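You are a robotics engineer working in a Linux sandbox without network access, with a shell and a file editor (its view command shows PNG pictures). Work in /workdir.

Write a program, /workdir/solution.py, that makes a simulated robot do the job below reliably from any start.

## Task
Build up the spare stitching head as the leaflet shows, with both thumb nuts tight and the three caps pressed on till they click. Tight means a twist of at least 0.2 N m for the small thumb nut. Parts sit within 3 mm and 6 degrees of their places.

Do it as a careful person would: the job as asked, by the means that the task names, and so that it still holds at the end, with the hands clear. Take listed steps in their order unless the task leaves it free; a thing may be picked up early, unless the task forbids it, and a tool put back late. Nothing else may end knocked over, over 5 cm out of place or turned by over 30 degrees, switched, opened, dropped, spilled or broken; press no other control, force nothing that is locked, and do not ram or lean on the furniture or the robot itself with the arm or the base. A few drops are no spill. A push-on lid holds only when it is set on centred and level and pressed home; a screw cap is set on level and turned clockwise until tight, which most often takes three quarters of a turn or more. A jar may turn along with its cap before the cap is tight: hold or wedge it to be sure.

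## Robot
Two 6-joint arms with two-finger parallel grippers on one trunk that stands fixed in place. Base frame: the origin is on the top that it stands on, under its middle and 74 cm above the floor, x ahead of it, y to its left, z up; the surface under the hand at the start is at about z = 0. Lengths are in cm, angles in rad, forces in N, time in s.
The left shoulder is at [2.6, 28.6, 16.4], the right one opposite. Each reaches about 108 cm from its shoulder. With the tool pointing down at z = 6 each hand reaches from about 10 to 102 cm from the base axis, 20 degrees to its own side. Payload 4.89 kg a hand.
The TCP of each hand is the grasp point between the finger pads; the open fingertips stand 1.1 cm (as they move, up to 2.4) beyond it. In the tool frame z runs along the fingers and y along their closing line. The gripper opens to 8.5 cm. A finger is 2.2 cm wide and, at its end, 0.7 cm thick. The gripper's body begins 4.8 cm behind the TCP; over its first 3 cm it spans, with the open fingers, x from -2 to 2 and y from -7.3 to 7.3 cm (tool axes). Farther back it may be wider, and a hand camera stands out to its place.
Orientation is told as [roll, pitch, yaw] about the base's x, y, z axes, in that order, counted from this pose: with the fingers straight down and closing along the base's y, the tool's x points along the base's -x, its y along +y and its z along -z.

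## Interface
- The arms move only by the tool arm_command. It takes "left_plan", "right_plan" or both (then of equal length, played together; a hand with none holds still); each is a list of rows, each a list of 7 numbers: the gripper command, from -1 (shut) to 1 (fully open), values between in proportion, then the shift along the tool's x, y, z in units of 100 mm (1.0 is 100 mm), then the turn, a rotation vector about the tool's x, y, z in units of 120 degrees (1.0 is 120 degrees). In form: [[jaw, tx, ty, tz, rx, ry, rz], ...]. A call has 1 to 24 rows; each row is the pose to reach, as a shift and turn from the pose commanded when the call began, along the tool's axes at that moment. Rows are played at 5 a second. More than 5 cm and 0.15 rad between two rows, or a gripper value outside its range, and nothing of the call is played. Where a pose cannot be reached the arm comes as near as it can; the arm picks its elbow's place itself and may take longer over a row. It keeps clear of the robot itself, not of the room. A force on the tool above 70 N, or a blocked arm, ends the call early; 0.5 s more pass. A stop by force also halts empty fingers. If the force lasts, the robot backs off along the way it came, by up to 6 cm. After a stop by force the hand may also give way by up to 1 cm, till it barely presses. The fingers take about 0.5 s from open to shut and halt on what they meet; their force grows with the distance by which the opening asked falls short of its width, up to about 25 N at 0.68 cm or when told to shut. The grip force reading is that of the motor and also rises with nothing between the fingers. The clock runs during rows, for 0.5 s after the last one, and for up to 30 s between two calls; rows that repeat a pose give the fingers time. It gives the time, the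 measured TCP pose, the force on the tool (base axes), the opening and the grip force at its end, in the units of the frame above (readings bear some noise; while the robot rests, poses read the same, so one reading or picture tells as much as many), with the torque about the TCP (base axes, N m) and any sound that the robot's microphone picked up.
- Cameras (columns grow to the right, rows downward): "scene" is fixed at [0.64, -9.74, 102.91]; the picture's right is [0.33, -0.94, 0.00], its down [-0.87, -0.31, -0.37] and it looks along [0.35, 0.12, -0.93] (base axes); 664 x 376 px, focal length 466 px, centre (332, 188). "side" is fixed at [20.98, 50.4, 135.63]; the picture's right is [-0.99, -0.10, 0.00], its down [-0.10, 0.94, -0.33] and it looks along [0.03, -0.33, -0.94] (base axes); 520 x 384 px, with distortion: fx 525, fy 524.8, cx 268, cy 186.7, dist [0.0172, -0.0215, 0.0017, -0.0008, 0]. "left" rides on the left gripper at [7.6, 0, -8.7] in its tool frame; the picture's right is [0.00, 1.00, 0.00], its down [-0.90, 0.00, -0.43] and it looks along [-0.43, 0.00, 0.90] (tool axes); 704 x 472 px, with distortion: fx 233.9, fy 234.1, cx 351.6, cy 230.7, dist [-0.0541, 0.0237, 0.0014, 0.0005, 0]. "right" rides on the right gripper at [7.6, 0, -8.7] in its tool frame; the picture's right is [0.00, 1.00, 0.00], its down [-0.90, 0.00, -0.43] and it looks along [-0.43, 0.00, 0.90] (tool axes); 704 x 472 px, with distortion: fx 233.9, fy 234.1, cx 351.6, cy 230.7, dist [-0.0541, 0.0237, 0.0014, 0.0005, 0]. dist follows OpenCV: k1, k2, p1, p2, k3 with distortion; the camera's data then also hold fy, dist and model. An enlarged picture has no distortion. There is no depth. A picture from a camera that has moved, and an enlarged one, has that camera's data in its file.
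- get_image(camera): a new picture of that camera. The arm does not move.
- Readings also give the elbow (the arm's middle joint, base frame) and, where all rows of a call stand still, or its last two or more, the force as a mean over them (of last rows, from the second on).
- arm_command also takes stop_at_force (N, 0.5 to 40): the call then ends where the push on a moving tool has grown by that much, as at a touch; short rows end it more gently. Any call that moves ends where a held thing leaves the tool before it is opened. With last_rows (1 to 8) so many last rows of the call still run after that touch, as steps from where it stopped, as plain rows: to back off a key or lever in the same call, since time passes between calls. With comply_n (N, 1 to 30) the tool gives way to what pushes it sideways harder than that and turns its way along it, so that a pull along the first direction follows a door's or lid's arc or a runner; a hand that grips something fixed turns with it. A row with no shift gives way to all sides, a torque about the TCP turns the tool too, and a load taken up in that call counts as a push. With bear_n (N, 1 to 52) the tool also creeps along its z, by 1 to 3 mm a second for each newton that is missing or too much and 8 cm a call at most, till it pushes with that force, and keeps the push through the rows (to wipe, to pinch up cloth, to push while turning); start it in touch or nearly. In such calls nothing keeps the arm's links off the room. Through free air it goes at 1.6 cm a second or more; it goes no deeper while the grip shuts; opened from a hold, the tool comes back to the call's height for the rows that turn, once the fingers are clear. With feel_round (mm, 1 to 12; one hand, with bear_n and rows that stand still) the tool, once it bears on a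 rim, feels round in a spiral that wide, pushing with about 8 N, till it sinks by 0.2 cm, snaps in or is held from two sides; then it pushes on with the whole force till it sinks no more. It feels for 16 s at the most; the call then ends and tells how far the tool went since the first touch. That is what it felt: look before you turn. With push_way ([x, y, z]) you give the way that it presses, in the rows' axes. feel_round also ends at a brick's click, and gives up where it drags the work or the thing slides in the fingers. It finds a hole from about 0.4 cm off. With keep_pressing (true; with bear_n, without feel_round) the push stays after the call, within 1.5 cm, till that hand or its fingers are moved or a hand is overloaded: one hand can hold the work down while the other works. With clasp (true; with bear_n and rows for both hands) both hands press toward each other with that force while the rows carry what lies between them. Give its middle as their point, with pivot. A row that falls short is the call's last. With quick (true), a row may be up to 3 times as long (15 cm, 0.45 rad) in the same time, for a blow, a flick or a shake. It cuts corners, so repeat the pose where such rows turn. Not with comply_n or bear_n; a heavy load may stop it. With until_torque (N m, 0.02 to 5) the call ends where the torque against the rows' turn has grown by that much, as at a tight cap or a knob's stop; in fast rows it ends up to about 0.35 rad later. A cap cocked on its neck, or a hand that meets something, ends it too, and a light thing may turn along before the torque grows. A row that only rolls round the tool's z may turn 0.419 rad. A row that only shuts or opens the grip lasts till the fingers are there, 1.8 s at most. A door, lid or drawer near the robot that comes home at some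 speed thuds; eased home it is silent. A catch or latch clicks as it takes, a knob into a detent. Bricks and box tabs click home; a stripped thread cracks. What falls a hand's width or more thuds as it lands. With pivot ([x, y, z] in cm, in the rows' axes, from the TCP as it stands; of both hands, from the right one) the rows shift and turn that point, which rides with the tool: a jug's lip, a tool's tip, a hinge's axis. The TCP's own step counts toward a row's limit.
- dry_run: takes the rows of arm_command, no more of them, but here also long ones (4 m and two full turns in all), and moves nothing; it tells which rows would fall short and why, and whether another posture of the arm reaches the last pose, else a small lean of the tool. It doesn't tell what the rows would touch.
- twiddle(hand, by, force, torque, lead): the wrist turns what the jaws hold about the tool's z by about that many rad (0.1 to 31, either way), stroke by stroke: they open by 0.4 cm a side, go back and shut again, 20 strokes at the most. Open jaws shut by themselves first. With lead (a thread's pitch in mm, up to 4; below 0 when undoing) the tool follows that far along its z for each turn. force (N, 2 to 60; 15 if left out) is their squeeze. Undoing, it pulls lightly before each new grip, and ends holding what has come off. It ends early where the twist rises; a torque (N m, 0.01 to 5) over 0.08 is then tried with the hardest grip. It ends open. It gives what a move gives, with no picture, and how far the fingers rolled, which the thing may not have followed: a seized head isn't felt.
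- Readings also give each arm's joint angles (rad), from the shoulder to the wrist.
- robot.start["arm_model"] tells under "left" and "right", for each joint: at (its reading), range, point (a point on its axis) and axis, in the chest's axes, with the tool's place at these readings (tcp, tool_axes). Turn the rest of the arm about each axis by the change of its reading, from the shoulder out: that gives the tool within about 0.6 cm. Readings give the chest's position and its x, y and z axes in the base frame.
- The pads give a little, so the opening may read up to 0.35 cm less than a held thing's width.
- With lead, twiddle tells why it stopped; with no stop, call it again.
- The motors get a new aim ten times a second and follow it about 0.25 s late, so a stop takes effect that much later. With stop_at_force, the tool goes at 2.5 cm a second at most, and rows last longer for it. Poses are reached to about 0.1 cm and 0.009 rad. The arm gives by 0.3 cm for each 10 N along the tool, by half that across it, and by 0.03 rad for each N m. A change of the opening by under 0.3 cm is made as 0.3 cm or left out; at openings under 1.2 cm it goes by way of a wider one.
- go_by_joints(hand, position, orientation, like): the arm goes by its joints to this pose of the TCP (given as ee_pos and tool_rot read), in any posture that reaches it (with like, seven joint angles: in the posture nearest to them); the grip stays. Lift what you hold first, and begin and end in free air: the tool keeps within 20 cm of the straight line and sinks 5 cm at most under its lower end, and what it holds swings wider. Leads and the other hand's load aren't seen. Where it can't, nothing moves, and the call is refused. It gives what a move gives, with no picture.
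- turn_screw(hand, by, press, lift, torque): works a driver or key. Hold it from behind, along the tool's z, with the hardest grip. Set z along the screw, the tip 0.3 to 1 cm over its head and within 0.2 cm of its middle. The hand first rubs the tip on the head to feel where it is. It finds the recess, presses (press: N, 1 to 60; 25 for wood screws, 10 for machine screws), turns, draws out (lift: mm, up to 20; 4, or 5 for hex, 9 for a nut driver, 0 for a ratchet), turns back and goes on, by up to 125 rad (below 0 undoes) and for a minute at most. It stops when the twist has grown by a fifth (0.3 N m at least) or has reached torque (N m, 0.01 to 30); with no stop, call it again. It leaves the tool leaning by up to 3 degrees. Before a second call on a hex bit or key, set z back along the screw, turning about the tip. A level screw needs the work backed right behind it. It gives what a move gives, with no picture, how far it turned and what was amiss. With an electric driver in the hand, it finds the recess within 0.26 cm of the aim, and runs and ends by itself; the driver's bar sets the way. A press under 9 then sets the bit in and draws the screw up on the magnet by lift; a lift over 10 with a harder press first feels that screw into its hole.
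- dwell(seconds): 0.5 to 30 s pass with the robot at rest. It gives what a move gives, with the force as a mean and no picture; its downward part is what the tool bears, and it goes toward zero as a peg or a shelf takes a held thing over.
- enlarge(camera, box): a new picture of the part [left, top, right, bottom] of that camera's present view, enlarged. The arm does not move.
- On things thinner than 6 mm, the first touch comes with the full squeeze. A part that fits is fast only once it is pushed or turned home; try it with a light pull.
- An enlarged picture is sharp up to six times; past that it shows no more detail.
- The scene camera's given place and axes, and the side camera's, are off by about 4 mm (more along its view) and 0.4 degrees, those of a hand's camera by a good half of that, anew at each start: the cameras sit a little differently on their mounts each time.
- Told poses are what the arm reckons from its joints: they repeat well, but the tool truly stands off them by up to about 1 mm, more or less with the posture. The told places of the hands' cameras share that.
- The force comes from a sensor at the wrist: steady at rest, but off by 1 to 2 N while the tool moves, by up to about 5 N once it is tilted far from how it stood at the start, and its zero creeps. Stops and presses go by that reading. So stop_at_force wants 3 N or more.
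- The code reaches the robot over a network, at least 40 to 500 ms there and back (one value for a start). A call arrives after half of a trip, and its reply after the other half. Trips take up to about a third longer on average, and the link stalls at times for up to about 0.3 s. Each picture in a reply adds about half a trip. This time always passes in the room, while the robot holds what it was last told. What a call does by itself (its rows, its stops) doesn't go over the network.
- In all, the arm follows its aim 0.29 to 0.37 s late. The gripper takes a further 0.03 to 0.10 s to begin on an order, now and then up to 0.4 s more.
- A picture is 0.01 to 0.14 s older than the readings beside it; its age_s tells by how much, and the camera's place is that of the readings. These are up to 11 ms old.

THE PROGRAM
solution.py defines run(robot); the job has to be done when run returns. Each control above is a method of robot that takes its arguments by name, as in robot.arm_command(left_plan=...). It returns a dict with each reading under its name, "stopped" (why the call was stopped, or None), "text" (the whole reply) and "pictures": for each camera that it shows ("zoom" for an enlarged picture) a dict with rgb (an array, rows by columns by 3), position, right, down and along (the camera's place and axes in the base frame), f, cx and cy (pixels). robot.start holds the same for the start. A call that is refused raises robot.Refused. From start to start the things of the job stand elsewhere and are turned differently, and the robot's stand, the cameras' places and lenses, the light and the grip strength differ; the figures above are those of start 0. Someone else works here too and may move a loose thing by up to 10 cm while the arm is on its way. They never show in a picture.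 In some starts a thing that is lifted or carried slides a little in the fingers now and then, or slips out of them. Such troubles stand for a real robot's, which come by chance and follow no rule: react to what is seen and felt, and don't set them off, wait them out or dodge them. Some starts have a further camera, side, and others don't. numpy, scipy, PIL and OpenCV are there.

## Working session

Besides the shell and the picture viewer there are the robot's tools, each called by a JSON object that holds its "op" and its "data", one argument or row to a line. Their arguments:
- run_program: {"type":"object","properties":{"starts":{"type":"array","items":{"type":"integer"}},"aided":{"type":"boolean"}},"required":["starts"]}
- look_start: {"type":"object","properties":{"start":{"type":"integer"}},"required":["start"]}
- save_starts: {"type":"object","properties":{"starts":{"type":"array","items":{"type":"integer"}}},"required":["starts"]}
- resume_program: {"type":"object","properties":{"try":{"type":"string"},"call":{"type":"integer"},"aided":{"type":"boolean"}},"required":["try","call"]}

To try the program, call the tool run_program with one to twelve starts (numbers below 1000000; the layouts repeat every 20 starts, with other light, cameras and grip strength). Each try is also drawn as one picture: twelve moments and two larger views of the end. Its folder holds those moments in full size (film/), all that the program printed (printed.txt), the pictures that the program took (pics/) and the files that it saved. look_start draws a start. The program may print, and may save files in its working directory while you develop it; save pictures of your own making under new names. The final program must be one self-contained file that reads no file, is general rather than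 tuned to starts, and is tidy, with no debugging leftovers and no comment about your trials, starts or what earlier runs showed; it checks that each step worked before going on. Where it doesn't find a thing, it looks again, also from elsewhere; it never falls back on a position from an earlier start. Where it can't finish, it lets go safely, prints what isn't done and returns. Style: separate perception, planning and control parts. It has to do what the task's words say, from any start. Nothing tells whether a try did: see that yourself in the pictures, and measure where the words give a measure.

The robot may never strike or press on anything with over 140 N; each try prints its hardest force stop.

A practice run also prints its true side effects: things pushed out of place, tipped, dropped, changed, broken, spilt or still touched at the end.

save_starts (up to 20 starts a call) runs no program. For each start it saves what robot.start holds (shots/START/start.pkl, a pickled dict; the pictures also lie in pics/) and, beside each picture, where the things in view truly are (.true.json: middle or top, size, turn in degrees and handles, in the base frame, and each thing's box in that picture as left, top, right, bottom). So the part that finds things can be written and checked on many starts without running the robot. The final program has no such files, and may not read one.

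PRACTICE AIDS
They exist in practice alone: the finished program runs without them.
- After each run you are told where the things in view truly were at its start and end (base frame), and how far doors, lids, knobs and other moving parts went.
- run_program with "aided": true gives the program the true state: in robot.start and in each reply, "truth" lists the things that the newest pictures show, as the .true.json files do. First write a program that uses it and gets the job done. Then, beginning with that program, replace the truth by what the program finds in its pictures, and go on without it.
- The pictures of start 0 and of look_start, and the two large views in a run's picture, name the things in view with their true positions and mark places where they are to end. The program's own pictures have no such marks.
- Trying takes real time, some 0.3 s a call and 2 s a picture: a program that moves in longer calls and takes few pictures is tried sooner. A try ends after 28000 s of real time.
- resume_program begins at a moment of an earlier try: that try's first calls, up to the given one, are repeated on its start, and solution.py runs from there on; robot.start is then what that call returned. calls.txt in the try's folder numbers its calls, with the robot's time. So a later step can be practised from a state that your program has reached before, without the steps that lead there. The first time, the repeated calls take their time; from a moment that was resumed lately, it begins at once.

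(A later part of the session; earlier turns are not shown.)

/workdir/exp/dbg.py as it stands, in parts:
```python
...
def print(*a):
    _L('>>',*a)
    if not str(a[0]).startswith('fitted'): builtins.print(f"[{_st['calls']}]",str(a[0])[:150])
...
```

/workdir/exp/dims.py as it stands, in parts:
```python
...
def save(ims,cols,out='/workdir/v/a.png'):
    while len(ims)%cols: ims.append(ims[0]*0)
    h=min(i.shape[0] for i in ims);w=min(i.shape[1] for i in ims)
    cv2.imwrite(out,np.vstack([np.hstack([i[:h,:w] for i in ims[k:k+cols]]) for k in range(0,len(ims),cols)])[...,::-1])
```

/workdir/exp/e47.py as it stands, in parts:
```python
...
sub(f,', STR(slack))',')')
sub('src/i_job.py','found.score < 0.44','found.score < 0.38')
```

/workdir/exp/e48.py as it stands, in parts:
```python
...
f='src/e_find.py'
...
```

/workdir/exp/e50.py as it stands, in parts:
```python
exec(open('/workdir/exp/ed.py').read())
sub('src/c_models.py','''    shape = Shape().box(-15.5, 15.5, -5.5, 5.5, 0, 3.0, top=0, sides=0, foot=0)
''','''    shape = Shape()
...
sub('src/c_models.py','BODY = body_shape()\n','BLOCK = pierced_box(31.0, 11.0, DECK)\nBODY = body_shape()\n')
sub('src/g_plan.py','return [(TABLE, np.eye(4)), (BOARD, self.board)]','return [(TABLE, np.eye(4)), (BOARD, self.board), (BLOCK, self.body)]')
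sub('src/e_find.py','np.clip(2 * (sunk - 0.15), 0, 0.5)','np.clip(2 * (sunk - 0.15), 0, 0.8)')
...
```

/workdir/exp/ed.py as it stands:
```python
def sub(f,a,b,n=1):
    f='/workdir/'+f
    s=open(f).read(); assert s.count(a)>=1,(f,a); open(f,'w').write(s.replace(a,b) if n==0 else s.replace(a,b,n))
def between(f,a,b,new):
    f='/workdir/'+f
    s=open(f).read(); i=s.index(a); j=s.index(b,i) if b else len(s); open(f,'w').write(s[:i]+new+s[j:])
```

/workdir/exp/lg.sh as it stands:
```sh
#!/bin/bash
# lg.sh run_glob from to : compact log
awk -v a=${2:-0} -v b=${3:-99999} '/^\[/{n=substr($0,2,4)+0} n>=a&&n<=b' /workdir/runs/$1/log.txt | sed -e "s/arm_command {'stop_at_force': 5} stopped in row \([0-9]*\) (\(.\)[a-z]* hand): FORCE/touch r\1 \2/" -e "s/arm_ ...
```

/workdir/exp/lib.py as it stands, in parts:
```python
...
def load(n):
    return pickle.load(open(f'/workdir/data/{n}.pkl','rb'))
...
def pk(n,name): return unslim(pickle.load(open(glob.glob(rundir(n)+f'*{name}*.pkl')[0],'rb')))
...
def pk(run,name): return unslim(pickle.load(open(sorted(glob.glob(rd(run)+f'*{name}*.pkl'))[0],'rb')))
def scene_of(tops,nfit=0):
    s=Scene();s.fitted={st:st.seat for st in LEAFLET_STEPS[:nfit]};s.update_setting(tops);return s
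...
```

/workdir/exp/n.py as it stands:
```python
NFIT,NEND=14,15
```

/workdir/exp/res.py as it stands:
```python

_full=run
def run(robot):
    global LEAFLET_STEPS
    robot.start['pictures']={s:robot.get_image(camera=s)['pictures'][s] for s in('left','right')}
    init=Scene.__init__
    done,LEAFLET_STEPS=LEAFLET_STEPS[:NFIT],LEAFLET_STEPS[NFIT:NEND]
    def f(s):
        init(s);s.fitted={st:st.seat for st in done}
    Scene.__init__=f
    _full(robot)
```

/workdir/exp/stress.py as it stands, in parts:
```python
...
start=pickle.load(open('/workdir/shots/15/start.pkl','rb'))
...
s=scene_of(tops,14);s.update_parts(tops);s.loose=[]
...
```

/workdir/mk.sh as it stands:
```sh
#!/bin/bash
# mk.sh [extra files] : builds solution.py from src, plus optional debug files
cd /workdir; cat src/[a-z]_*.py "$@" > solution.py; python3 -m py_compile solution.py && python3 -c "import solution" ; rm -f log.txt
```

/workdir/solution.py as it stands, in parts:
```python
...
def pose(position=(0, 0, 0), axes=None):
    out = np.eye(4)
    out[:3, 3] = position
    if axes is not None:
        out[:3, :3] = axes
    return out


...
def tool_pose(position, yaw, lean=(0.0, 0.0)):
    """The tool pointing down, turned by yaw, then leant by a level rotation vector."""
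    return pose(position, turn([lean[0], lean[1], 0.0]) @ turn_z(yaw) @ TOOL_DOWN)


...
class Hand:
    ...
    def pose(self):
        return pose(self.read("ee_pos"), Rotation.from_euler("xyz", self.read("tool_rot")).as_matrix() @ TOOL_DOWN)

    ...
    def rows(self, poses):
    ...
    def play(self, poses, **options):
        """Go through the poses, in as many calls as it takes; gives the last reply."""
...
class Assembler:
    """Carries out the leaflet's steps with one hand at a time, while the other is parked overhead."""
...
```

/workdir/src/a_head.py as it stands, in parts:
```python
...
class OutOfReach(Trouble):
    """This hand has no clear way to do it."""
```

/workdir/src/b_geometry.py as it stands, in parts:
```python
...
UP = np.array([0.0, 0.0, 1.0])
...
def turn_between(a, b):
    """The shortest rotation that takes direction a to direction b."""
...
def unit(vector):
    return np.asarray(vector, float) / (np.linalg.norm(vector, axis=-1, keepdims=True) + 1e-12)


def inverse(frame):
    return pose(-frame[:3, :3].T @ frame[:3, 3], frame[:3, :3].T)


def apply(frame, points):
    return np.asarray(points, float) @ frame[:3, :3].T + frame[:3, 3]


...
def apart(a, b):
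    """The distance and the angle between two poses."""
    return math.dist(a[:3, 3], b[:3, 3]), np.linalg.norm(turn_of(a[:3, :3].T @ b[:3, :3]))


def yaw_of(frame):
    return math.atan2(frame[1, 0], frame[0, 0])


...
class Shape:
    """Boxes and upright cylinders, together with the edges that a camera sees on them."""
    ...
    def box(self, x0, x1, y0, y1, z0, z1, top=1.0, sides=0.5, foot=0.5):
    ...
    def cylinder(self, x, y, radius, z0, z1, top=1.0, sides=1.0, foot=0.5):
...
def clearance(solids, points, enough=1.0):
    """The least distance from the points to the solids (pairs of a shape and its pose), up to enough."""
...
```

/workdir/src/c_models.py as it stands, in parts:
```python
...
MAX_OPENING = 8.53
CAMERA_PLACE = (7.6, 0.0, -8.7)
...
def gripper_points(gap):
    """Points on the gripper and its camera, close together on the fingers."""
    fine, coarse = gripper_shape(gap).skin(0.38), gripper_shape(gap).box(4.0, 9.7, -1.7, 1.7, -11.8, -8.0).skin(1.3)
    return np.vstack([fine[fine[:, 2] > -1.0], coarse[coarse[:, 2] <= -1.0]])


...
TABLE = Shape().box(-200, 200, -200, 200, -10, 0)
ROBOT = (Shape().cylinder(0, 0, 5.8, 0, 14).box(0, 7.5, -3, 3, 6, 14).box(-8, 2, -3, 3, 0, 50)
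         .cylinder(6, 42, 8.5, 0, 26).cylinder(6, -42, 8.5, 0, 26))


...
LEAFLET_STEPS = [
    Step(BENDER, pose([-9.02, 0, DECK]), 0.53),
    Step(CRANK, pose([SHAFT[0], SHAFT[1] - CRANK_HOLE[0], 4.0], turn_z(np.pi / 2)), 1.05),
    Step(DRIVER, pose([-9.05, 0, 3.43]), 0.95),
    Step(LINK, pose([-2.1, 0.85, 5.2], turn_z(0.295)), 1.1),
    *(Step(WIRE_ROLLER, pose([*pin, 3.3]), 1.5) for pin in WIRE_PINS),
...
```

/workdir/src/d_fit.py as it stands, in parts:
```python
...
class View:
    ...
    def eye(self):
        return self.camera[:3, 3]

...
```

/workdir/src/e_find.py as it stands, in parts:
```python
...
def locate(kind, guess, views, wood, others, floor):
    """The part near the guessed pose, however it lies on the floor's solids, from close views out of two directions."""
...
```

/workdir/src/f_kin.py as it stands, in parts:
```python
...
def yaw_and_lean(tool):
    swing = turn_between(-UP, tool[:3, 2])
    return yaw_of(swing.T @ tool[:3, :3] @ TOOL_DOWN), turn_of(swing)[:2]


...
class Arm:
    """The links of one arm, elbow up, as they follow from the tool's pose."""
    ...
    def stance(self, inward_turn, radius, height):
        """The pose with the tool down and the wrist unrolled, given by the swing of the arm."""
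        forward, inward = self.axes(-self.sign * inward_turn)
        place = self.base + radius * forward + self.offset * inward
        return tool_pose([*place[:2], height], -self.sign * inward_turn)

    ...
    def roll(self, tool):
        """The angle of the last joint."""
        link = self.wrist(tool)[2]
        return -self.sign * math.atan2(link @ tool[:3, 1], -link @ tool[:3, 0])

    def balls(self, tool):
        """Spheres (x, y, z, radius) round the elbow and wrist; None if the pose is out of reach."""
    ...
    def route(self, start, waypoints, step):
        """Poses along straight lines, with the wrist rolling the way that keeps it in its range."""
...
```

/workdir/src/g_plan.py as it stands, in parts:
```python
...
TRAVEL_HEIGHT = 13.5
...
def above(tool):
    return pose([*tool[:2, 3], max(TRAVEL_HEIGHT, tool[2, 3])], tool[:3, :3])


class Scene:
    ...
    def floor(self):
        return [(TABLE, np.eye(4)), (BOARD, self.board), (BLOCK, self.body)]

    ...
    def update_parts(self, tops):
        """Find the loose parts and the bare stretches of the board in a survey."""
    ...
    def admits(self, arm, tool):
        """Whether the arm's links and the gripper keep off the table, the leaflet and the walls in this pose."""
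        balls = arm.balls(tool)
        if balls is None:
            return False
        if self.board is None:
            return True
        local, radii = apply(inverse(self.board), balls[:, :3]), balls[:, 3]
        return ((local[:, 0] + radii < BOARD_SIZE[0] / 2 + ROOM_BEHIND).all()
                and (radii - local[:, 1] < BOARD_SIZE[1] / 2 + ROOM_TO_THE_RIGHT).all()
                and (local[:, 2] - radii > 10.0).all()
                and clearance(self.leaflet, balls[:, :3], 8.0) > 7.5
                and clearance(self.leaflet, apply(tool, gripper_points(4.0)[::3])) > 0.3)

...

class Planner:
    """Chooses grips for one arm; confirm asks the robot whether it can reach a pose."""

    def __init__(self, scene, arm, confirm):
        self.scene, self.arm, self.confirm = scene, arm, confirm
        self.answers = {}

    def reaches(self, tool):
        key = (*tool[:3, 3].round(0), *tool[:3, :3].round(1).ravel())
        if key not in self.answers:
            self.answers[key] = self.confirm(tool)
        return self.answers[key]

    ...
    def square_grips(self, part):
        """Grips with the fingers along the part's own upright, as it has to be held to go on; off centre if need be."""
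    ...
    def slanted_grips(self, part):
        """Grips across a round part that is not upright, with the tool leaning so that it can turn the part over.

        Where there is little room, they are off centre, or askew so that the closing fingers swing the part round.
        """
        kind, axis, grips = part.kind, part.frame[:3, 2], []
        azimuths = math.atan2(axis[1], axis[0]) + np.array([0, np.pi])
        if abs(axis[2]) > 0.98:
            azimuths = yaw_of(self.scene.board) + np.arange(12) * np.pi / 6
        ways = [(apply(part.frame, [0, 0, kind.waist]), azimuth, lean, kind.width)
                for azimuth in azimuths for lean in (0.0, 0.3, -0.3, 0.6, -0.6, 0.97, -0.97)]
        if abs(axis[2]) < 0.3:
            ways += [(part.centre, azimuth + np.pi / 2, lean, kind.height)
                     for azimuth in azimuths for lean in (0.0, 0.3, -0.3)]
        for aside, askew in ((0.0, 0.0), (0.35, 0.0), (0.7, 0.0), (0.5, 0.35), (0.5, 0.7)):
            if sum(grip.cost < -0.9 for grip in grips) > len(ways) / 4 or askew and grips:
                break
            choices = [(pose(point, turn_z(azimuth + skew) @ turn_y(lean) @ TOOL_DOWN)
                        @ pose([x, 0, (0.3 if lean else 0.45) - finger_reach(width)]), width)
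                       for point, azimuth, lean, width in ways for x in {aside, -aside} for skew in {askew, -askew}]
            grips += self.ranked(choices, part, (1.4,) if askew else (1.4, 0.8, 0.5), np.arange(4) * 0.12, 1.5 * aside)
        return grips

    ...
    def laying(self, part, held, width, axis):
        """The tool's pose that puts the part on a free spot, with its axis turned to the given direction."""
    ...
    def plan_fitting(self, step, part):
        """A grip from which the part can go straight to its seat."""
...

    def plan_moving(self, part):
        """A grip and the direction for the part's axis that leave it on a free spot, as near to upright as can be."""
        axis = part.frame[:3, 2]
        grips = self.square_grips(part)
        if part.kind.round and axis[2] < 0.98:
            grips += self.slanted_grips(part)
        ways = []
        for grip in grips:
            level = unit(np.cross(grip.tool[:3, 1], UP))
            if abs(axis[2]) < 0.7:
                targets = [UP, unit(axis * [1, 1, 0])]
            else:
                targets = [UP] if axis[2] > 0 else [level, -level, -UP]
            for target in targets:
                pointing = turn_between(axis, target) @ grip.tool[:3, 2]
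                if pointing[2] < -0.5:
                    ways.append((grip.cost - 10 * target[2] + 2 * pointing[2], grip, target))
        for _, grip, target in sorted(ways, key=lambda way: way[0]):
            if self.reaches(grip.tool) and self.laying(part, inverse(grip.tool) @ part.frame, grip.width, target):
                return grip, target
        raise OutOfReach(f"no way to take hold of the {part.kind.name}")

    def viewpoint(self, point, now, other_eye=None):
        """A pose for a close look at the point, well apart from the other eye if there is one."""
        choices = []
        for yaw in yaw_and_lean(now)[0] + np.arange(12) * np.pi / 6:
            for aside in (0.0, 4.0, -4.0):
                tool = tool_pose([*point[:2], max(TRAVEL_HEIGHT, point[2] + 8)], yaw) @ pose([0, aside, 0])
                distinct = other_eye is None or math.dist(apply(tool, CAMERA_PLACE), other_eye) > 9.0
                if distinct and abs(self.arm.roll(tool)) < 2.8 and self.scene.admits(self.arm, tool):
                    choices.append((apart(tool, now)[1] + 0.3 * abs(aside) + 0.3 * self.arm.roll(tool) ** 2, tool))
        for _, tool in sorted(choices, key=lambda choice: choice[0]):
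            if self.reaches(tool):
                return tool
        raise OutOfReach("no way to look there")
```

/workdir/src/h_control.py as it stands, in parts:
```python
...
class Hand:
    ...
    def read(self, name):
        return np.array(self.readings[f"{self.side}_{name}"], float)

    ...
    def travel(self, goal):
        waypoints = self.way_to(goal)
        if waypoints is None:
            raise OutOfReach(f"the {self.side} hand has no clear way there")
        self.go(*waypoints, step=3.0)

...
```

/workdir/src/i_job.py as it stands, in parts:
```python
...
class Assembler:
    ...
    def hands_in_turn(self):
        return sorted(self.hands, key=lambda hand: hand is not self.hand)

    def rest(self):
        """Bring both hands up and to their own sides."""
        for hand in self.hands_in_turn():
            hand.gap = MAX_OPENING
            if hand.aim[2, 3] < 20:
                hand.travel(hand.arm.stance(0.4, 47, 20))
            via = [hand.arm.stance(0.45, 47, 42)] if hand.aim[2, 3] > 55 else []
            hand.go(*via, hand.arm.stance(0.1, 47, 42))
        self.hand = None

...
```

```bash
cd /workdir; cat > exp/t1.py <<'E'
exec(open('/workdir/exp/lib.py').read())
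a=pk('024_start311','0489_locate')
st=pickle.load(open('/workdir/shots/0/start.pkl','rb'))
L,R=Arm(st,'left'),Arm(st,'right')
for v in a[2]: print(v.tool[:3,3],np.degrees(yaw_and_lean(v.tool)[0]),'cam',apply(v.tool,CAMERA_PLACE),'roll',L.roll(v.tool))
t=a[2][1].tool
for p in L.route(t,[above(t),above(L.stance(0.4,47,20))],3.0)[:8]: print(p[:3,3],apply(p,CAMERA_PLACE),L.balls(p)[3:,:3].ravel())
print(R.stance(1.05,37,64)[:3,3]);print(R.balls(R.stance(1.05,37,64)))
a=pk('024_start310','0246_locate')
for v in a[2]: print(v.tool[:3,3],np.degrees(yaw_and_lean(v.tool)[0]),'cam',apply(v.tool,CAMERA_PLACE))
E
python3 exp/t1.py; ls runs/024_start311/pics | grep zoom | tail -3; ls shots/0/pics
```

```text
[ 14.63 -29.94  13.38] -134.816797306758 cam [ 19.98 -24.58  22.1 ] roll -1.0870610713978786
[ 14.68 -29.99  13.4 ] -45.034482697282705 cam [  9.32 -24.63  22.12] roll 0.4785748396600421
[ 14.68 -29.99  13.5 ] [  9.32 -24.63  22.22] [ 26.39 -15.85  37.72  11.7  -20.49  37.72  14.71 -30.02  37.7 ]
[ 16.31 -27.69  13.86] [ 10.84 -22.44  22.58] [ 27.55 -13.18  38.08  13.02 -18.3   38.08  16.35 -27.73  38.07]
[ 17.95 -25.4   14.22] [ 12.36 -20.27  22.94] [ 28.68 -10.51  38.44  14.33 -16.12  38.44  17.98 -25.43  38.43]
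[ 19.58 -23.1   14.58] [ 13.88 -18.09  23.3 ] [ 29.77  -7.83  38.8   15.63 -13.95  38.8   19.61 -23.13  38.79]
[ 21.21 -20.8   14.94] [ 15.41 -15.92  23.66] [ 30.81  -5.16  39.16  16.92 -11.81  39.16  21.24 -20.83  39.15]
[ 22.84 -18.51  15.31] [ 16.94 -13.74  24.02] [ 31.81  -2.49  39.52  18.19  -9.69  39.52  22.87 -18.53  39.51]
[ 24.48 -16.21  15.67] [ 18.47 -11.57  24.38] [ 32.76   0.17  39.88  19.46  -7.6   39.88  24.5  -16.23  39.87]
[ 26.11 -13.91  16.03] [20.   -9.41 24.74] [ 33.66   2.82  40.24  20.71  -5.53  40.24  26.13 -13.93  40.23]
[12.79 -3.24 64.  ]
[[  7.8  -41.88  58.88   6.5 ]
 [ -5.65 -34.17  58.88   6.5 ]
 [ 12.97 -29.85  73.54   4.8 ]
 [ 21.17 -19.57  88.21   4.8 ]
 [  7.82 -11.91  88.21   5.5 ]
 [ 12.79  -3.24  88.21   6.  ]]
[21.62 40.04 13.55] 5.614871800560705 cam [14.07 39.26 22.26]
[21.64 40.09 13.5 ] 95.56953211534608 cam [22.41 32.51 22.18]
994_zoom.png
997_zoom.json
997_zoom.png
000_left.json
000_left.png
000_left.true.json
000_right.json
000_right.png
000_right.true.json
000_scene.json
000_scene.png
000_scene.true.json
000_side.json
000_side.png
000_side.true.json
```

View /workdir/start0/pics/000_side.png

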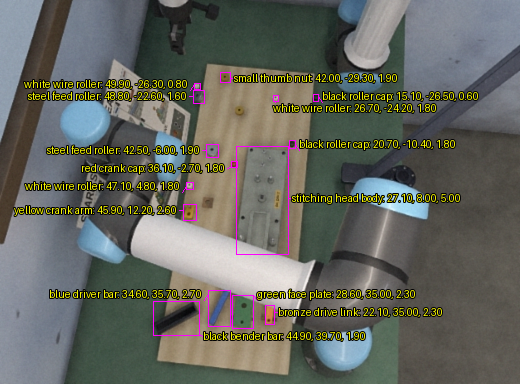

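```bash
cd /workdir; cp solution.py /tmp/sol_024.py; cat > exp/probe.py <<'E'

def run(robot):
    np.set_printoptions(precision=2,suppress=True,linewidth=170)
    print(robot.start['text'][:1500])
    from PIL import Image
    for c in ('scene','side','left'):
        try: Image.fromarray(robot.get_image(camera=c)['pictures'][c]['rgb']).save(f'my_{c}.png')
        except Exception as e: print(c,e)
    robot.start['pictures']={s:robot.get_image(camera=s)['pictures'][s] for s in('left','right')}
    a=Assembler(robot);R,L=a.hands
    L.gap=6
    for name,lean in (('0',(0,0)),('x+.3',(.3,0)),('x-.3',(-.3,0)),('y+.3',(0,.3)),('y-.3',(0,-.3)),('y-.15',(0,-.15)),('y-.6',(0,-.6))):
      for yaw in (0,np.pi):
        g=tool_pose([15,-29.9,2.2],yaw,lean)
        poses=L.arm.route(L.aim,[above(g),g],4.0)
        picks=[poses[i] for i in np.unique(np.linspace(0,len(poses)-1,22).round().astype(int))]
        print(name,round(yaw),g[:3,2],round(L.arm.roll(g),1),robot.dry_run(left_plan=L.rows(picks))['text'][:330])
    poses=L.arm.route(L.aim,[above(L.aim),above(L.arm.stance(0.4,47,20))],3.0)
    for i in range(0,len(poses),3):
        r=L.play(poses[i:i+3]);print(i,L.pose[:3,3],[l for l in r['text'].splitlines() if 'leant' in l],r['right_joint angles'])
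E
./mk.sh exp/probe.py
```

```text
(no output)
```

{"op": "resume_program", "data": {
  "try": "024_start311",
  "call": 488,
  "aided": true
}}

```text
start 311: the program ran to its end; ended at 868 s after 26 calls; force stops 0; side effects: none; picture: runs/025_start311/film.png
truly, at the start (base frame, cm): stitching head body middle [27.1, 3.0, 5.0], turned -90.0 degrees; black bender bar middle [44.6, 39.3, 1.9], turned -154.0 degrees; blue driver bar middle [35.6, 30.0, 2.7], turned -90.0 degrees; yellow crank arm middle [36.8, 20.6, 2.6], turned -165.0 degrees; bronze drive link middle [22.1, 30.0, 2.3], turned -90.0 degrees; steel feed roller middle [36.7, -12.7, 1.9], turned 5.0 degrees; steel feed roller middle [48.7, -24.9, 1.6], turned 120.0 degrees; white wire roller middle [45.8, 6.9, 1.8], turned 33.0 degrees; white wire roller middle [47.6, -33.0, 1.8], turned 95.0 degrees; white wire roller middle [36.1, -32.3, 1.8], turned 25.0 degrees; green face plate middle [28.6, 30.0, 2.3], turned -90.0 degrees; wire swivel middle [41.7, -12.4, 2.4], turned 35.0 degrees; red crank cap middle [46.8, -1.3, 1.8], turned -133.0 degrees; black roller cap middle [15.0, -29.9, 0.6], turned 77.0 degrees; small thumb nut middle [34.3, -25.7, 1.9], turned -58.0 degrees; black roller cap middle [21.9, -23.8, 1.8], turned -117.0 degrees
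truly, at the end (base frame, cm): stitching head body middle [27.1, 3.0, 5.0], turned -90.0 degrees; black bender bar middle [27.1, 12.0, 4.9], turned 90.0 degrees; blue driver bar middle [27.1, 12.0, 6.1], turned -90.0 degrees; yellow crank arm middle [27.8, 2.3, 6.6], turned -90.0 degrees; bronze drive link middle [27.9, 5.0, 6.8], turned -74.0 degrees; steel feed roller middle [28.8, -3.1, 5.5], turned 5.0 degrees; steel feed roller middle [25.3, -3.1, 5.5], turned 59.0 degrees; white wire roller middle [28.0, -7.2, 5.1], turned 33.0 degrees; white wire roller middle [28.0, -11.2, 5.1], turned 95.0 degrees; white wire roller middle [26.2, -9.2, 5.1], turned 114.0 degrees; green face plate middle [28.6, 30.0, 2.3], turned -90.0 degrees; wire swivel middle [41.7, -12.4, 2.4], turned 35.0 degrees; red crank cap middle [46.8, -1.3, 1.8], turned -133.0 degrees; black roller cap middle [15.0, -29.9, 0.6], turned 77.0 degrees; small thumb nut middle [34.3, -25.7, 1.9], turned -58.0 degrees; black roller cap middle [28.9, -3.0, 6.9], turned -102.0 degrees
 short: row 21, 22 (row 21: the arm would meet the other arm; short by 2.1 cm and 0.0 rad; no clear posture reaches the last pose from here; it does with the tool turned by [-0.192, 0.175, 0.052] rad about the base axes)
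x-.3 0 [ 0.   -0.3  -0.96] 1.2 every row is in reach
x-.3 3 [ 0.   -0.3  -0.96] -1.9 every row is in reach
y+.3 0 [-0.3   0.   -0.96] 1.2 every row is in reach
y+.3 3 [-0.3   0.   -0.96] -2.0 every row is in reach
y-.3 0 [ 0.3   0.   -0.96] 1.3 left hand would fall short: row 4, 9, 10, 11 (row 4: the arm would meet the other arm; short by 0.0 cm and 0.052 rad; no clear posture reaches the last pose from here; it does with the tool turned by [-0.349, 0.367, -0.105] rad about the base axes)
y-.3 3 [ 0.3   0.   -0.96] -1.8 left hand would fall short: row 20, 21, 22 (row 20: the arm would meet the other arm; short by 1.4 cm and 0.0 rad; no clear posture reaches the last pose from here; it does with the tool turned by [-0.349, 0.367, -0.105] rad about the base axes)
y-.15 0 [ 0.15  0.   -0.99] 1.3 left hand would fall short: row 10 (row 10: the arm would meet the robot's body; short by 3.1 cm and 0.0 rad; no clear posture reaches the last pose from here; it does with the tool turned by [-0.192, 0.192, -0.035] rad about the base axes)
y-.15 3 [ 0.15  0.   -0.99] -1.8 left hand would fall short: row 21 (row 21: the arm would meet the robot's body; short by 3.1 cm and 0.0 rad; no clear posture reaches the last pose from here; it does with the tool turned by [-0.192, 0.192, -0.035] rad about the base axes)
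y-.6 0 [ 0.56  0.   -0.83] 1.4 left hand would fall short: row 3, 4, 5, 6, 7, 8, 9, 10, 11, 12, 13 (row 3: the arm would meet the other arm; short by 0.0 cm and 0.122 rad; no clear posture reaches the last pose from here)
y-.6 3 [ 0.56  0.   -0.83] -1.7 left hand would fall short: row 14, 15, 16, 17, 18, 19, 20, 21, 22 (row 14: the arm would meet the other arm; short by 0.0 cm and 0.14 rad; no clear posture reaches the last pose from here)
0 [ 17.96 -25.38  14.24] [] [1.049, 0.021, 0.0, 0.707, 0.73, 1.571, 0.003]
3 [ 22.85 -18.43  15.39] [] [1.049, 0.021, 0.0, 0.707, 0.73, 1.571, 0.003]
6 [ 27.74 -11.55  16.47] [] [1.049, 0.021, 0.0, 0.707, 0.73, 1.571, 0.003]
9 [32.58 -4.71 17.6 ] [] [1.049, 0.021, 0.0, 0.707, 0.73, 1.571, 0.003]
12 [37.46  2.18 18.62] [] [1.049, 0.021, 0.0, 0.707, 0.73, 1.571, 0.003]
15 [42.4   9.11 19.68] [] [1.049, 0.021, 0.0, 0.707, 0.73, 1.571, 0.003]
18 [44.05 11.33 20.1 ] [] [1.049, 0.021, 0.0, 0.707, 0.73, 1.571, 0.003]
```

```bash
cd /workdir; head -40 runs/025_start311/printed.txt | cut -c1-400; ls runs/025_start311 runs/025_start311/film
```

```text
time: 850.1
left_ee_pos: [14.7, -30.0, 13.39]
left_tool_rot: [0.0, 0.002, -0.785]
left_wrist_force: [-0.3, -0.2, -0.7]
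left_wrist_torque: [0.05, -0.05, -0.01]
left_opening: 5.96
left_grip_force: 0.1
left_joint angles: [1.265, 0.614, 0.0, 1.307, 1.92, 1.571, 0.48]
left_elbow: [12.69, 18.39, 51.1]
right_ee_pos: [12.81, -3.24, 64.0]
right_tool_rot: [0.0, -0.002, 1.047]
right_wrist_force: [0.3, -0.8, -0.3]
right_wrist_torque: [0.13, 0.03, -0.01]
right_opening: 8.52
right_grip_force: 0.1
right_joint angles: [1.049, 0.021, 0.0, 0.707, 0.73, 1.571, 0.003]
right_elbow: [5.82, -40.91, 58.9]
left joints allow a turn about the tool's z of: [3.491, -1.047]
chest position: [0.01, -0.0, 16.39]
chest axes: [[1.0, 0.0, 0.0], [0.0, 1.0, 0.0], [0.0, 0.0, 1.0]]
0 0 [ 0.  0. -1.] 1.3 left hand would fall short: row 9 (row 9: the arm would meet the robot's body; short by 2.5 cm and 0.0 rad; no clear posture reaches the last pose from here; it does with the tool turned by [-0.262, 0.0, 0.0] rad about the base axes)
0 3 [ 0.  0. -1.] -1.9 left hand would fall short: row 20 (row 20: the arm would meet the robot's body; short by 2.5 cm and 0.0 rad; no clear posture reaches the last pose from here; it does with the tool turned by [-0.262, 0.0, 0.0] rad about the base axes)
x+.3 0 [ 0.    0.3  -0.96] 1.3 left hand would fall short: row 9, 10, 11 (row 9: the arm would meet the other arm; short by 3.4 cm and 0.0 rad; no clear posture reaches the last pose from here; it does with the tool turned by [-0.192, 0.175, 0.052] rad about the base axes)
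x+.3 3 [ 0.    0.3  -0.96] -1.8 left hand would fall short: row 21, 22 (row 21: the arm would meet the other arm; short by 2.1 cm and 0.0 rad; no clear posture reaches the last pose from here; it does with the tool turned by [-0.192, 0.175, 0.052] rad about the base axes)
x-.3 0 [ 0.   -0.3  -0.96] 1.2 every row is in reach
x-.3 3 [ 0.   -0.3  -0.96] -1.9 every row is in reach
y+.3 0 [-0.3   0.   -0.96] 1.2 every row is in reach
y+.3 3 [-0.3   0.   -0.96] -2.0 every row is in reach
y-.3 0 [ 0.3   0.   -0.96] 1.3 left hand would fall short: row 4, 9, 10, 11 (row 4: the arm would meet the other arm; short by 0.0 cm and 0.052 rad; no clear posture reaches the last pose from here; it does with the tool turned by [-0.349, 0.367, -0.105] rad about the base axes)
y-.3 3 [ 0.3   0.   -0.96] -1.8 left hand would fall short: row 20, 21, 22 (row 20: the arm would meet the other arm; short by 1.4 cm and 0.0 rad; no clear posture reaches the last pose from here; it does with the tool turned by [-0.349, 0.367, -0.105] rad about the base axes)
y-.15 0 [ 0.15  0.   -0.99] 1.3 left hand would fall short: row 10 (row 10: the arm would meet the robot's body; short by 3.1 cm and 0.0 rad; no clear posture reaches the last pose from here; it does with the tool turned by [-0.192, 0.192, -0.035] rad about the base axes)
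y-.15 3 [ 0.15  0.   -0.99] -1.8 left hand would fall short: row 21 (row 21: the arm would meet the robot's body; short by 3.1 cm and 0.0 rad; no clear posture reaches the last pose from here; it does with the tool turned by [-0.192, 0.192, -0.035] rad about the base axes)
y-.6 0 [ 0.56  0.   -0.83] 1.4 left hand would fall short: row 3, 4, 5, 6, 7, 8, 9, 10, 11, 12, 13 (row 3: the arm would meet the other arm; short by 0.0 cm and 0.122 rad; no clear posture reaches the last pose from here)
y-.6 3 [ 0.56  0.   -0.83] -1.7 left hand would fall short: row 14, 15, 16, 17, 18, 19, 20, 21, 22 (row 14: the arm would meet the other arm; short by 0.0 cm and 0.14 rad; no clear posture reaches the last pose from here)
0 [ 17.96 -25.38  14.24] [] [1.049, 0.021, 0.0, 0.707, 0.73, 1.571, 0.003]
3 [ 22.85 -18.43  15.39] [] [1.049, 0.021, 0.0, 0.707, 0.73, 1.571, 0.003]
6 [ 27.74 -11.55  16.47] [] [1.049, 0.021, 0.0, 0.707, 0.73, 1.571, 0.003]
9 [32.58 -4.71 17.6 ] [] [1.049, 0.021, 0.0, 0.707, 0.73, 1.571, 0.003]
12 [37.46  2.18 18.62] [] [1.049, 0.021, 0.0, 0.707, 0.73, 1.571, 0.003]
15 [42.4   9.11 19.68] [] [1.049, 0.021, 0.0, 0.707, 0.73, 1.571, 0.003]
runs/025_start311:
calls.txt
film
film.png
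my_left.png
my_scene.png
my_side.png
pics
printed.txt
solution.py

runs/025_start311/film:
00_0s.png
01_28s.png
02_67s.png
03_97s.png
04_149s.png
05_223s.png
06_282s.png
07_392s.png
08_483s.png
09_601s.png
10_826s.png
11_868s.png
```

View /workdir/runs/025_start311/my_scene.png

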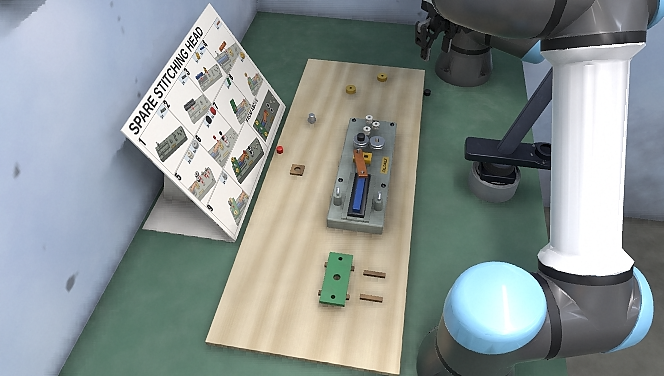

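```bash
cd /workdir; python3 - <<'E'
exec(open('/workdir/exp/ed.py').read())
sub('src/c_models.py','''ROBOT = (Shape().cylinder(0, 0, 5.8, 0, 14).box(0, 7.5, -3, 3, 6, 14).box(-8, 2, -3, 3, 0, 50)
         .cylinder(6, 42, 8.5, 0, 26).cylinder(6, -42, 8.5, 0, 26))
''','''SHOULDERS = Shape().cylinder(6, 42, 8.5, 0, 26).cylinder(6, -42, 8.5, 0, 26)
ROBOT = copy.deepcopy(SHOULDERS).cylinder(0, 0, 5.8, 0, 14).box(0, 7.5, -3, 3, 6, 14).box(-8, 2, -3, 3, 0, 50)
''')
sub('src/g_plan.py','''        """Whether the arm's links and the gripper keep off the table, the leaflet and the walls in this pose."""''',
'''        """Whether arm and gripper keep off the table, the leaflet, the walls and the shoulders in this pose."""''')
sub('src/g_plan.py','''                and clearance(self.leaflet, apply(tool, gripper_points(4.0)[::3])) > 0.3)''',
'''                and clearance([*self.leaflet, (SHOULDERS, np.eye(4))], apply(tool, gripper_points(4.0))) > 0.3)''')
between('src/g_plan.py','''        """Grips across a round part that is not upright''','''        if abs(axis[2]) < 0.3:''','''        """Grips with the tool leaning, so that it can turn a round part over or get at a part in a corner.

        Where there is little room, they are off centre, or askew so that the closing fingers swing the part round.
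        """
        kind, grips = part.kind, []
        axis = part.frame[:3, 2 if kind.round else 0]
        azimuths = math.atan2(axis[1], axis[0]) + np.array([0, np.pi])
        if abs(axis[2]) > 0.98:
            azimuths = yaw_of(self.scene.board) + np.arange(12) * np.pi / 6
        ways = [(apply(part.frame, [0, 0, kind.waist or kind.tip + 0.4]), azimuth, lean, kind.width)
                for azimuth in azimuths for lean in (0.0, 0.3, -0.3, 0.6, -0.6, 0.97, -0.97)]
''')
sub('src/g_plan.py','        if abs(axis[2]) < 0.3:','        if kind.round and abs(axis[2]) < 0.3:')
between('src/g_plan.py','    def plan_moving','    def viewpoint','''    def plan_moving(self, part):
        """A grip and the direction for the part's axis that leave it on a free spot, as near to upright as can be."""
        square, slanted = self.square_grips(part), self.slanted_grips(part)
        tumbled = part.kind.round and part.frame[2, 2] < 0.98
        for grips in [square + slanted] if tumbled else [square, slanted]:
            for _, grip, target in sorted(turnings(part.frame[:3, 2], grips), key=lambda way: way[0]):
                if self.reaches(grip.tool) and self.laying(part, inverse(grip.tool) @ part.frame, grip.width, target):
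                    return grip, target
        raise OutOfReach(f"no way to take hold of the {part.kind.name}")

''')
sub('src/g_plan.py','''class Planner:''','''def turnings(axis, grips):
    """The directions to which each grip can turn a part's axis: triples of a cost, the grip and the direction."""
    for grip in grips:
        level = unit(np.cross(grip.tool[:3, 1], UP))
        if abs(axis[2]) < 0.7:
            targets = [UP, unit(axis * [1, 1, 0])]
        else:
            targets = [UP] if axis[2] > 0 else [level, -level, -UP]
        for target in targets:
            pointing = turn_between(axis, target) @ grip.tool[:3, 2]
            if pointing[2] < -0.5:
                yield grip.cost - 10 * target[2] + 2 * pointing[2], grip, target


class Planner:''')
sub('src/g_plan.py','''            for aside in (0.0, 4.0, -4.0):
                tool = tool_pose([*point[:2], max(TRAVEL_HEIGHT, point[2] + 8)], yaw) @ pose([0, aside, 0])
                distinct = other_eye is None or math.dist(apply(tool, CAMERA_PLACE), other_eye) > 9.0
                if distinct and abs(self.arm.roll(tool)) < 2.8 and self.scene.admits(self.arm, tool):
                    choices.append((apart(tool, now)[1] + 0.3 * abs(aside) + 0.3 * self.arm.roll(tool) ** 2, tool))
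''','''            for aside, cost in (((0, 0, 0), 0.0), ((0, 4, 0), 1.2), ((0, -4, 0), 1.2), ((5, 0, 0), 2.5)):
                tool = tool_pose([*point[:2], max(TRAVEL_HEIGHT, point[2] + 8)], yaw) @ pose(aside)
                distinct = other_eye is None or math.dist(apply(tool, CAMERA_PLACE), other_eye) > 9.0
                if distinct and abs(self.arm.roll(tool)) < 2.8 and self.scene.admits(self.arm, tool):
                    choices.append((cost + apart(tool, now)[1] + 0.3 * self.arm.roll(tool) ** 2, tool))
''')
sub('src/i_job.py','''            hand.gap = MAX_OPENING
            if hand.aim[2, 3] < 20:
                hand.travel(hand.arm.stance(0.4, 47, 20))
''','''            if hand.aim[2, 3] < 20:
                hand.travel(hand.arm.stance(0.4, 47, 20))
            hand.gap = MAX_OPENING
''')
E
cat exp/stress.py
cat > exp/t2.py <<'E'
exec(open('/workdir/exp/lib.py').read())
st=pickle.load(open('/workdir/shots/0/start.pkl','rb'))
for run,sv,lc,nfit in (('024_start310','0234_survey','0246_locate',3),('024_start311','0567_survey','0489_locate',10)):
    tops=pk(run,sv)[0];s=scene_of(tops,nfit);s.update_parts(tops)
    a=pk(run,lc);f=locate(*a[:5],s.floor())
    part=min(s.loose,key=lambda p:math.dist(p.centre,f.centre));part.frame=f.frame
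    for side in('left','right'):
        P=Planner(s,Arm(st,side),lambda t:True)
        t=time.time();g=P.plan_fitting(LEAFLET_STEPS[nfit],part);print(run,side,'fit',g and (g.tool[:3,3],g.tool[:3,2],g.cost),time.time()-t)
        t=time.time();sl=P.slanted_grips(part);print(len(sl),time.time()-t,[(g.tool[:3,2].round(1),round(g.cost,1)) for g in sl[:10]])
        try: g,ax=P.plan_moving(part);print('move',g.tool[:3,3],g.tool[:3,2],g.cost,ax)
        except Trouble as e: print(e)
E
OMP_NUM_THREADS=1 python3 exp/t2.py
```

```text
exec(open('/workdir/exp/lib.py').read())
from multiprocessing import Pool
import collections;cv2.setNumThreads(0)
start=pickle.load(open('/workdir/shots/15/start.pkl','rb'))
tops=pk('021_start215','0681_survey')[0]
s=scene_of(tops,14);s.update_parts(tops);s.loose=[]
full=dict(s.fitted)
arms={side:Arm(start,side) for side in('left','right')}
def settle(k,axes,xy):
    f=k.posed(np.array([*xy,4.0]),axes);pts=apply(f,k.shape.skin(0.1))
    g=np.where(on_board(s.board,pts),BOARD_TOP,0.0)
    return shifted(f,-(pts[:,2]-g).min()*UP)
def one(seed):
    r=np.random.default_rng(seed)
    k=[WIRE_ROLLER,FEED_ROLLER,ROLLER_CAP,NUT,SWIVEL][r.integers(5)]
    n=next(i for i,st in enumerate(LEAFLET_STEPS) if st.kind is k);st=LEAFLET_STEPS[n]
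    s.fitted={a:a.seat for a in LEAFLET_STEPS[:n]}
    edge=['front','rear','rearleaf','right'][r.integers(4)]
    bx,by=s.board[:2,3]
    p,out={'front':((bx-16,r.uniform(-25,30)),(-1,0)),'rear':((bx+16,r.uniform(-27,-5)),(1,0)),'rearleaf':((bx+16,r.uniform(0,35)),(1,0)),'right':((r.uniform(24,50),by-42),(0,-1))}[edge]
    out=np.array([*out,0.]);p=np.array([*p,0.]);mode=['flat','down','side','lean','leandown'][r.integers(5)]
    if edge=='rearleaf': out=-out;p=p+out*r.uniform(0,1.5)
    if mode.startswith('lean'):
        if k.width<2 or edge=='rearleaf': return None
        ang=math.asin(min(1,1.2/(k.width*r.uniform(.6,.95))));axes=turn(np.cross(UP,out)*ang)@turn_y(np.pi*(mode=='leandown'))
        best=None
        for d in np.arange(-1,3,.05):
            f=settle(k,axes,(p+out*d)[:2])
            if apply(f,k.skin)[:,2].min()<0.03: break
    else:
        axes=turn_z(r.uniform(0,7))@turn_y({'flat':0,'down':np.pi,'side':np.pi/2}[mode])
        ext=((k.skin-k.centre)@axes.T@-out).max()
        f=settle(k,axes,(p+out*(ext+0.03+r.uniform(0,1)**2))[:2])
    if k.flips and f[2,2]<-.1: f=k.posed(apply(f,k.centre),f[:3,:3]@turn([np.pi,0,0]))
    part=Part(k,f);s.loose=[part];t=time.process_time();res='NONE'
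    for side in arms:
        pl=Planner(s,arms[side],lambda t:True)
        try:
            if pl.plan_fitting(st,part): res='fit'
            else: res='move%.0f'%pl.plan_moving(part)[1][2]
            break
        except OutOfReach: pass
    return k.name,edge,mode,res,time.process_time()-t,part.centre,f[:3,2],seed
with Pool(2) as p: R=list(filter(None,p.map(one,eval(sys.argv[1]),1)))
print(len(R),collections.Counter(x[3] for x in R),'time',np.percentile([x[4] for x in R],[50,90,100]))
for x in sorted((x for x in R if x[3]=='NONE'),key=lambda x:x[:3]): print(*x[:3],*x[5:])
024_start310 left fit None 0.0007836818695068359
6 0.16556096076965332 [(array([-0. , -0.8, -0.6]), np.float64(-1.6)), (array([ 0. ,  0.8, -0.6]), np.float64(-1.5)), (array([-0. , -0.8, -0.6]), np.float64(-1.1)), (array([ 0. ,  0.8, -0.6]), np.float64(-1.1)), (array([-0. , -0.8, -0.6]), np.float64(-0.4)), (array([ 0. ,  0.8, -0.6]), np.float64(0.3))]
move [21.73 41.78  3.55] [-0.02 -0.82 -0.57] -1.5651260275058059 [0. 0. 1.]
024_start310 right fit (array([21.69, 40.03,  4.37]), array([-0., -0., -1.]), -1.63915048176341) 0.019783496856689453
10 0.10849475860595703 [(array([ 0.,  0., -1.]), np.float64(-1.6)), (array([ 0. ,  0.3, -1. ]), np.float64(-1.6)), (array([ 0. ,  0.3, -1. ]), np.float64(-0.9)), (array([ 0.,  0., -1.]), np.float64(-1.1)), (array([ 0.,  0., -1.]), np.float64(-1.1)), (array([ 0. ,  0.3, -1. ]), np.float64(-1.1)), (array([ 0. ,  0.3, -1. ]), np.float64(-1.1)), (array([ 0. ,  0.6, -0.8]), np.float64(-0.5)), (array([ 0. ,  0.3, -1. ]), np.float64(-0.3)), (array([ 0. ,  0.3, -1. ]), np.float64(-0.3))]
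move [21.69 40.03  4.37] [-0. -0. -1.] -1.63915048176341 [0. 0. 1.]
024_start311 left fit None 0.9511723518371582
6 3.4662647247314453 [(array([-0.3,  0. , -1. ]), np.float64(0.6)), (array([-0.3,  0. , -1. ]), np.float64(0.9)), (array([-0.3,  0. , -1. ]), np.float64(-0.0)), (array([-0.3,  0. , -1. ]), np.float64(0.2)), (array([-0.6,  0. , -0.8]), np.float64(0.4)), (array([-0.6,  0. , -0.8]), np.float64(0.7))]
move [ 15.01 -29.87   2.81] [-0.3   0.   -0.96] -0.04941611495397047 [0. 0. 1.]
024_start311 right fit None 0.01136016845703125
1 1.2102875709533691 [(array([-0.6,  0. , -0.8]), np.float64(0.3))]
move [ 15.67 -29.87   2.84] [-0.56  0.   -0.83] 0.26661213758801605 [0. 0. 1.]
```

```bash
cd /workdir; echo "NFIT,NEND=3,4" > exp/n.py; ./mk.sh exp/dbg.py exp/n.py exp/res.py
```

```text
(no output)
```

{"op": "resume_program", "data": {
  "try": "024_start310",
  "call": 234,
  "aided": true
}}

```text
start 310: the program ran to its end; ended at 762 s after 121 calls; force stops 0; side effects: none; picture: runs/026_start310/film.png
truly, at the start (base frame, cm): stitching head body middle [27.1, 13.0, 5.0], turned -90.0 degrees; black bender bar middle [43.7, 40.0, 1.9], turned -94.0 degrees; blue driver bar middle [35.3, 49.1, 2.7], turned 20.0 degrees; yellow crank arm middle [38.7, 9.6, 2.6], turned 138.0 degrees; bronze drive link middle [22.1, 40.0, 2.3], turned -90.0 degrees; steel feed roller middle [46.0, -8.6, 1.9], turned -176.0 degrees; steel feed roller middle [49.4, -19.0, 1.4], turned -88.0 degrees; white wire roller middle [46.3, 13.9, 1.8], turned -61.0 degrees; white wire roller middle [36.6, -22.5, 1.8], turned -104.0 degrees; white wire roller middle [28.7, -17.2, 1.8], turned 35.0 degrees; green face plate middle [28.6, 40.0, 2.3],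 turned -90.0 degrees; wire swivel middle [38.3, -0.8, 2.4], turned 151.0 degrees; red crank cap middle [45.6, 30.1, 1.8], turned 150.0 degrees; black roller cap middle [10.9, 9.6, 0.6], turned 113.0 degrees; small thumb nut middle [34.3, -14.2, 1.9], turned -97.0 degrees; black roller cap middle [12.9, -18.8, 0.6], turned 53.0 degrees
truly, at the end (base frame, cm): stitching head body middle [27.1, 13.0, 5.0], turned -90.0 degrees; black bender bar middle [27.1, 22.0, 4.9], turned 90.0 degrees; blue driver bar middle [27.0, 21.9, 6.1], turned -90.0 degrees; yellow crank arm middle [27.9, 12.3, 6.6], turned -90.0 degrees; bronze drive link middle [28.0, 15.1, 6.8], turned -73.0 degrees; steel feed roller middle [46.0, -8.6, 1.9], turned -176.0 degrees; steel feed roller middle [49.4, -19.0, 1.4], turned -88.0 degrees; white wire roller middle [46.3, 13.9, 1.8], turned -61.0 degrees; white wire roller middle [36.6, -22.5, 1.8], turned -103.0 degrees; white wire roller middle [28.7, -17.2, 1.8], turned 35.0 degrees; green face plate middle [28.6, 40.0, 2.3], turned -90.0 degrees; wire swivel middle [38.3, -0.8, 2.4], turned 151.0 degrees; red crank cap middle [45.6, 30.1, 1.8], turned 150.0 degrees; black roller cap middle [10.9, 9.6, 0.6], turned 113.0 degrees; small thumb nut middle [34.3, -14.2, 1.9], turned -97.0 degrees; black roller cap middle [12.9, -18.8, 0.6], turned 53.0 degrees
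[119] the stitching head is built up
```

```bash
cd /workdir; W=170 exp/lg.sh 026_start310 40 400 | head -60; echo "NFIT,NEND=10,11" > exp/n.py; ./mk.sh exp/dbg.py exp/n.py exp/res.py
```

```text
[ 40] calibrate 0.81 [27.14 12.96 1.2 ] [-0.11 -0.09 -0.7 ] [0.01 0.1 0.05]
[ 57] calibrate 0.81 [27.02 12.98 1.19] [ 0.13 0.03 -0.09] [-0.05 0.03 0.17]
[ 57] survey body [27.02 12.98 1.19] -90 leaf [(array([49.35, 23.77]), array([-32.27, 10.33]))] 
crank cap 45.6,30.0 0.95 t2; drive link 21.6,40.0 0.94 t5; face plate 28.6,40.0 0.87 t2; feed roller 45.9,-8.7 0.82 t1; feed roller 49.4,-19.0 0.79 t25; roller cap 12.8,-
[ 66] locate drive link [21.66 40. 2.28] moved [ 0.02 -0.01 0.68] tilt 0 score 0.85
[ 67] dry right hand would fall short: row 22 (row 22: the arm would meet the robot's body; short by 0.4 cm and 0.0 rad; no clear posture reaches the last pose 
[ 75] picked right gap 3.2 cost -1.64 lean 17 op 1.79 F 39.0 held [ 0.04 -0. 2.28]
[ 82] put down [39.84 23.36] [0. 0. 1.]
[ 90] locate drive link [40.13 23.91 1.54] moved [-0.06 0.02 -0.07] tilt 0 score 0.94
[ 98] picked right gap 3.2 cost -1.41 lean 0 op 1.79 F 38.9 held [0. 0. 2.27]
[ 102] measure_hold [-0.01 0.05 0.01] [0. 0. 0.] 0.88
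[ 103] measure_body [ 0.01 -0. -0. ] 0.87
[ 105] touch r23 r
[ 105] inserted [ 0.03 0. -0.05]
[ 115] inspect drive link [ 0.03 -0.01 -0.04] 0.7 0.77 513
[ 115] >> fitted the drive link
[ 119] >> the stitching head is built up
```

{"op": "resume_program", "data": {
  "try": "024_start311",
  "call": 488,
  "aided": true
}}

```text
start 311: the program ran to its end; ended at 872 s after 19 calls; force stops 0; side effects: none; picture: runs/027_start311/film.png
truly, at the start (base frame, cm): stitching head body middle [27.1, 3.0, 5.0], turned -90.0 degrees; black bender bar middle [44.6, 39.3, 1.9], turned -154.0 degrees; blue driver bar middle [35.6, 30.0, 2.7], turned -90.0 degrees; yellow crank arm middle [36.8, 20.6, 2.6], turned -165.0 degrees; bronze drive link middle [22.1, 30.0, 2.3], turned -90.0 degrees; steel feed roller middle [36.7, -12.7, 1.9], turned 5.0 degrees; steel feed roller middle [48.7, -24.9, 1.6], turned 120.0 degrees; white wire roller middle [45.8, 6.9, 1.8], turned 33.0 degrees; white wire roller middle [47.6, -33.0, 1.8], turned 95.0 degrees; white wire roller middle [36.1, -32.3, 1.8], turned 25.0 degrees; green face plate middle [28.6, 30.0, 2.3], turned -90.0 degrees; wire swivel middle [41.7, -12.4, 2.4], turned 35.0 degrees; red crank cap middle [46.8, -1.3, 1.8], turned -133.0 degrees; black roller cap middle [15.0, -29.9, 0.6], turned 77.0 degrees; small thumb nut middle [34.3, -25.7, 1.9], turned -58.0 degrees; black roller cap middle [21.9, -23.8, 1.8], turned -117.0 degrees
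truly, at the end (base frame, cm): stitching head body middle [27.1, 3.0, 5.0], turned -90.0 degrees; black bender bar middle [27.1, 12.0, 4.9], turned 90.0 degrees; blue driver bar middle [27.1, 12.0, 6.1], turned -90.0 degrees; yellow crank arm middle [27.8, 2.3, 6.6], turned -90.0 degrees; bronze drive link middle [27.9, 5.0, 6.8], turned -74.0 degrees; steel feed roller middle [28.8, -3.1, 5.5], turned 5.0 degrees; steel feed roller middle [25.3, -3.1, 5.5], turned 59.0 degrees; white wire roller middle [28.0, -7.2, 5.1], turned 33.0 degrees; white wire roller middle [28.0, -11.2, 5.1], turned 95.0 degrees; white wire roller middle [26.2, -9.2, 5.1], turned 114.0 degrees; green face plate middle [28.6, 30.0, 2.3], turned -90.0 degrees; wire swivel middle [41.7, -12.4, 2.4], turned 35.0 degrees; red crank cap middle [46.8, -1.3, 1.8], turned -133.0 degrees; black roller cap middle [15.0, -29.9, 0.6], turned 77.0 degrees; small thumb nut middle [34.3, -25.7, 1.9], turned -58.0 degrees; black roller cap middle [28.9, -3.0, 6.9], turned -102.0 degrees
[1] the right hand did not get there: out of reach; looking again
[2] the right hand did not get there: out of reach; looking again
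[3] the right hand did not get there: out of reach; looking again
[4] the right hand did not get there: out of reach; looking again
[5] the right hand did not get there: out of reach; looking again
[6] the right hand did not get there: out of reach; looking again
[7] the right hand did not get there: out of reach; looking again
[8] the right hand did not get there: out of reach; looking again
[9] the right hand did not get there: out of reach; looking again
[10] the right hand did not get there: out of reach; looking again
[11] the right hand did not get there: out of reach; looking again
[12] the right hand did not get there: out of reach; looking again
[13] the right hand did not get there: out of reach; looking again
[14] the right hand did not get there: out of reach; looking again
[15] the right hand did not get there: out of reach; looking again
[16] the right hand did not get there: out of reach; looking again
[17] the right hand did not get there: out of reach
[17] not done: roller cap
```

```bash
cd /workdir; W=170 exp/lg.sh 027_start311 40 400 | head -60
```

```text
(no output)
```

```bash
cd /workdir; python3 - <<'E'
exec(open('/workdir/exp/ed.py').read())
sub('src/i_job.py','''        """Bring both hands up and to their own sides."""
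        for hand in self.hands_in_turn():''','''        """Bring both hands up and to their own sides, the lower one first."""
        for hand in sorted(self.hands, key=lambda hand: hand.aim[2, 3]):''')
E
./mk.sh exp/dbg.py exp/n.py exp/res.py
```

```text
(no output)
```

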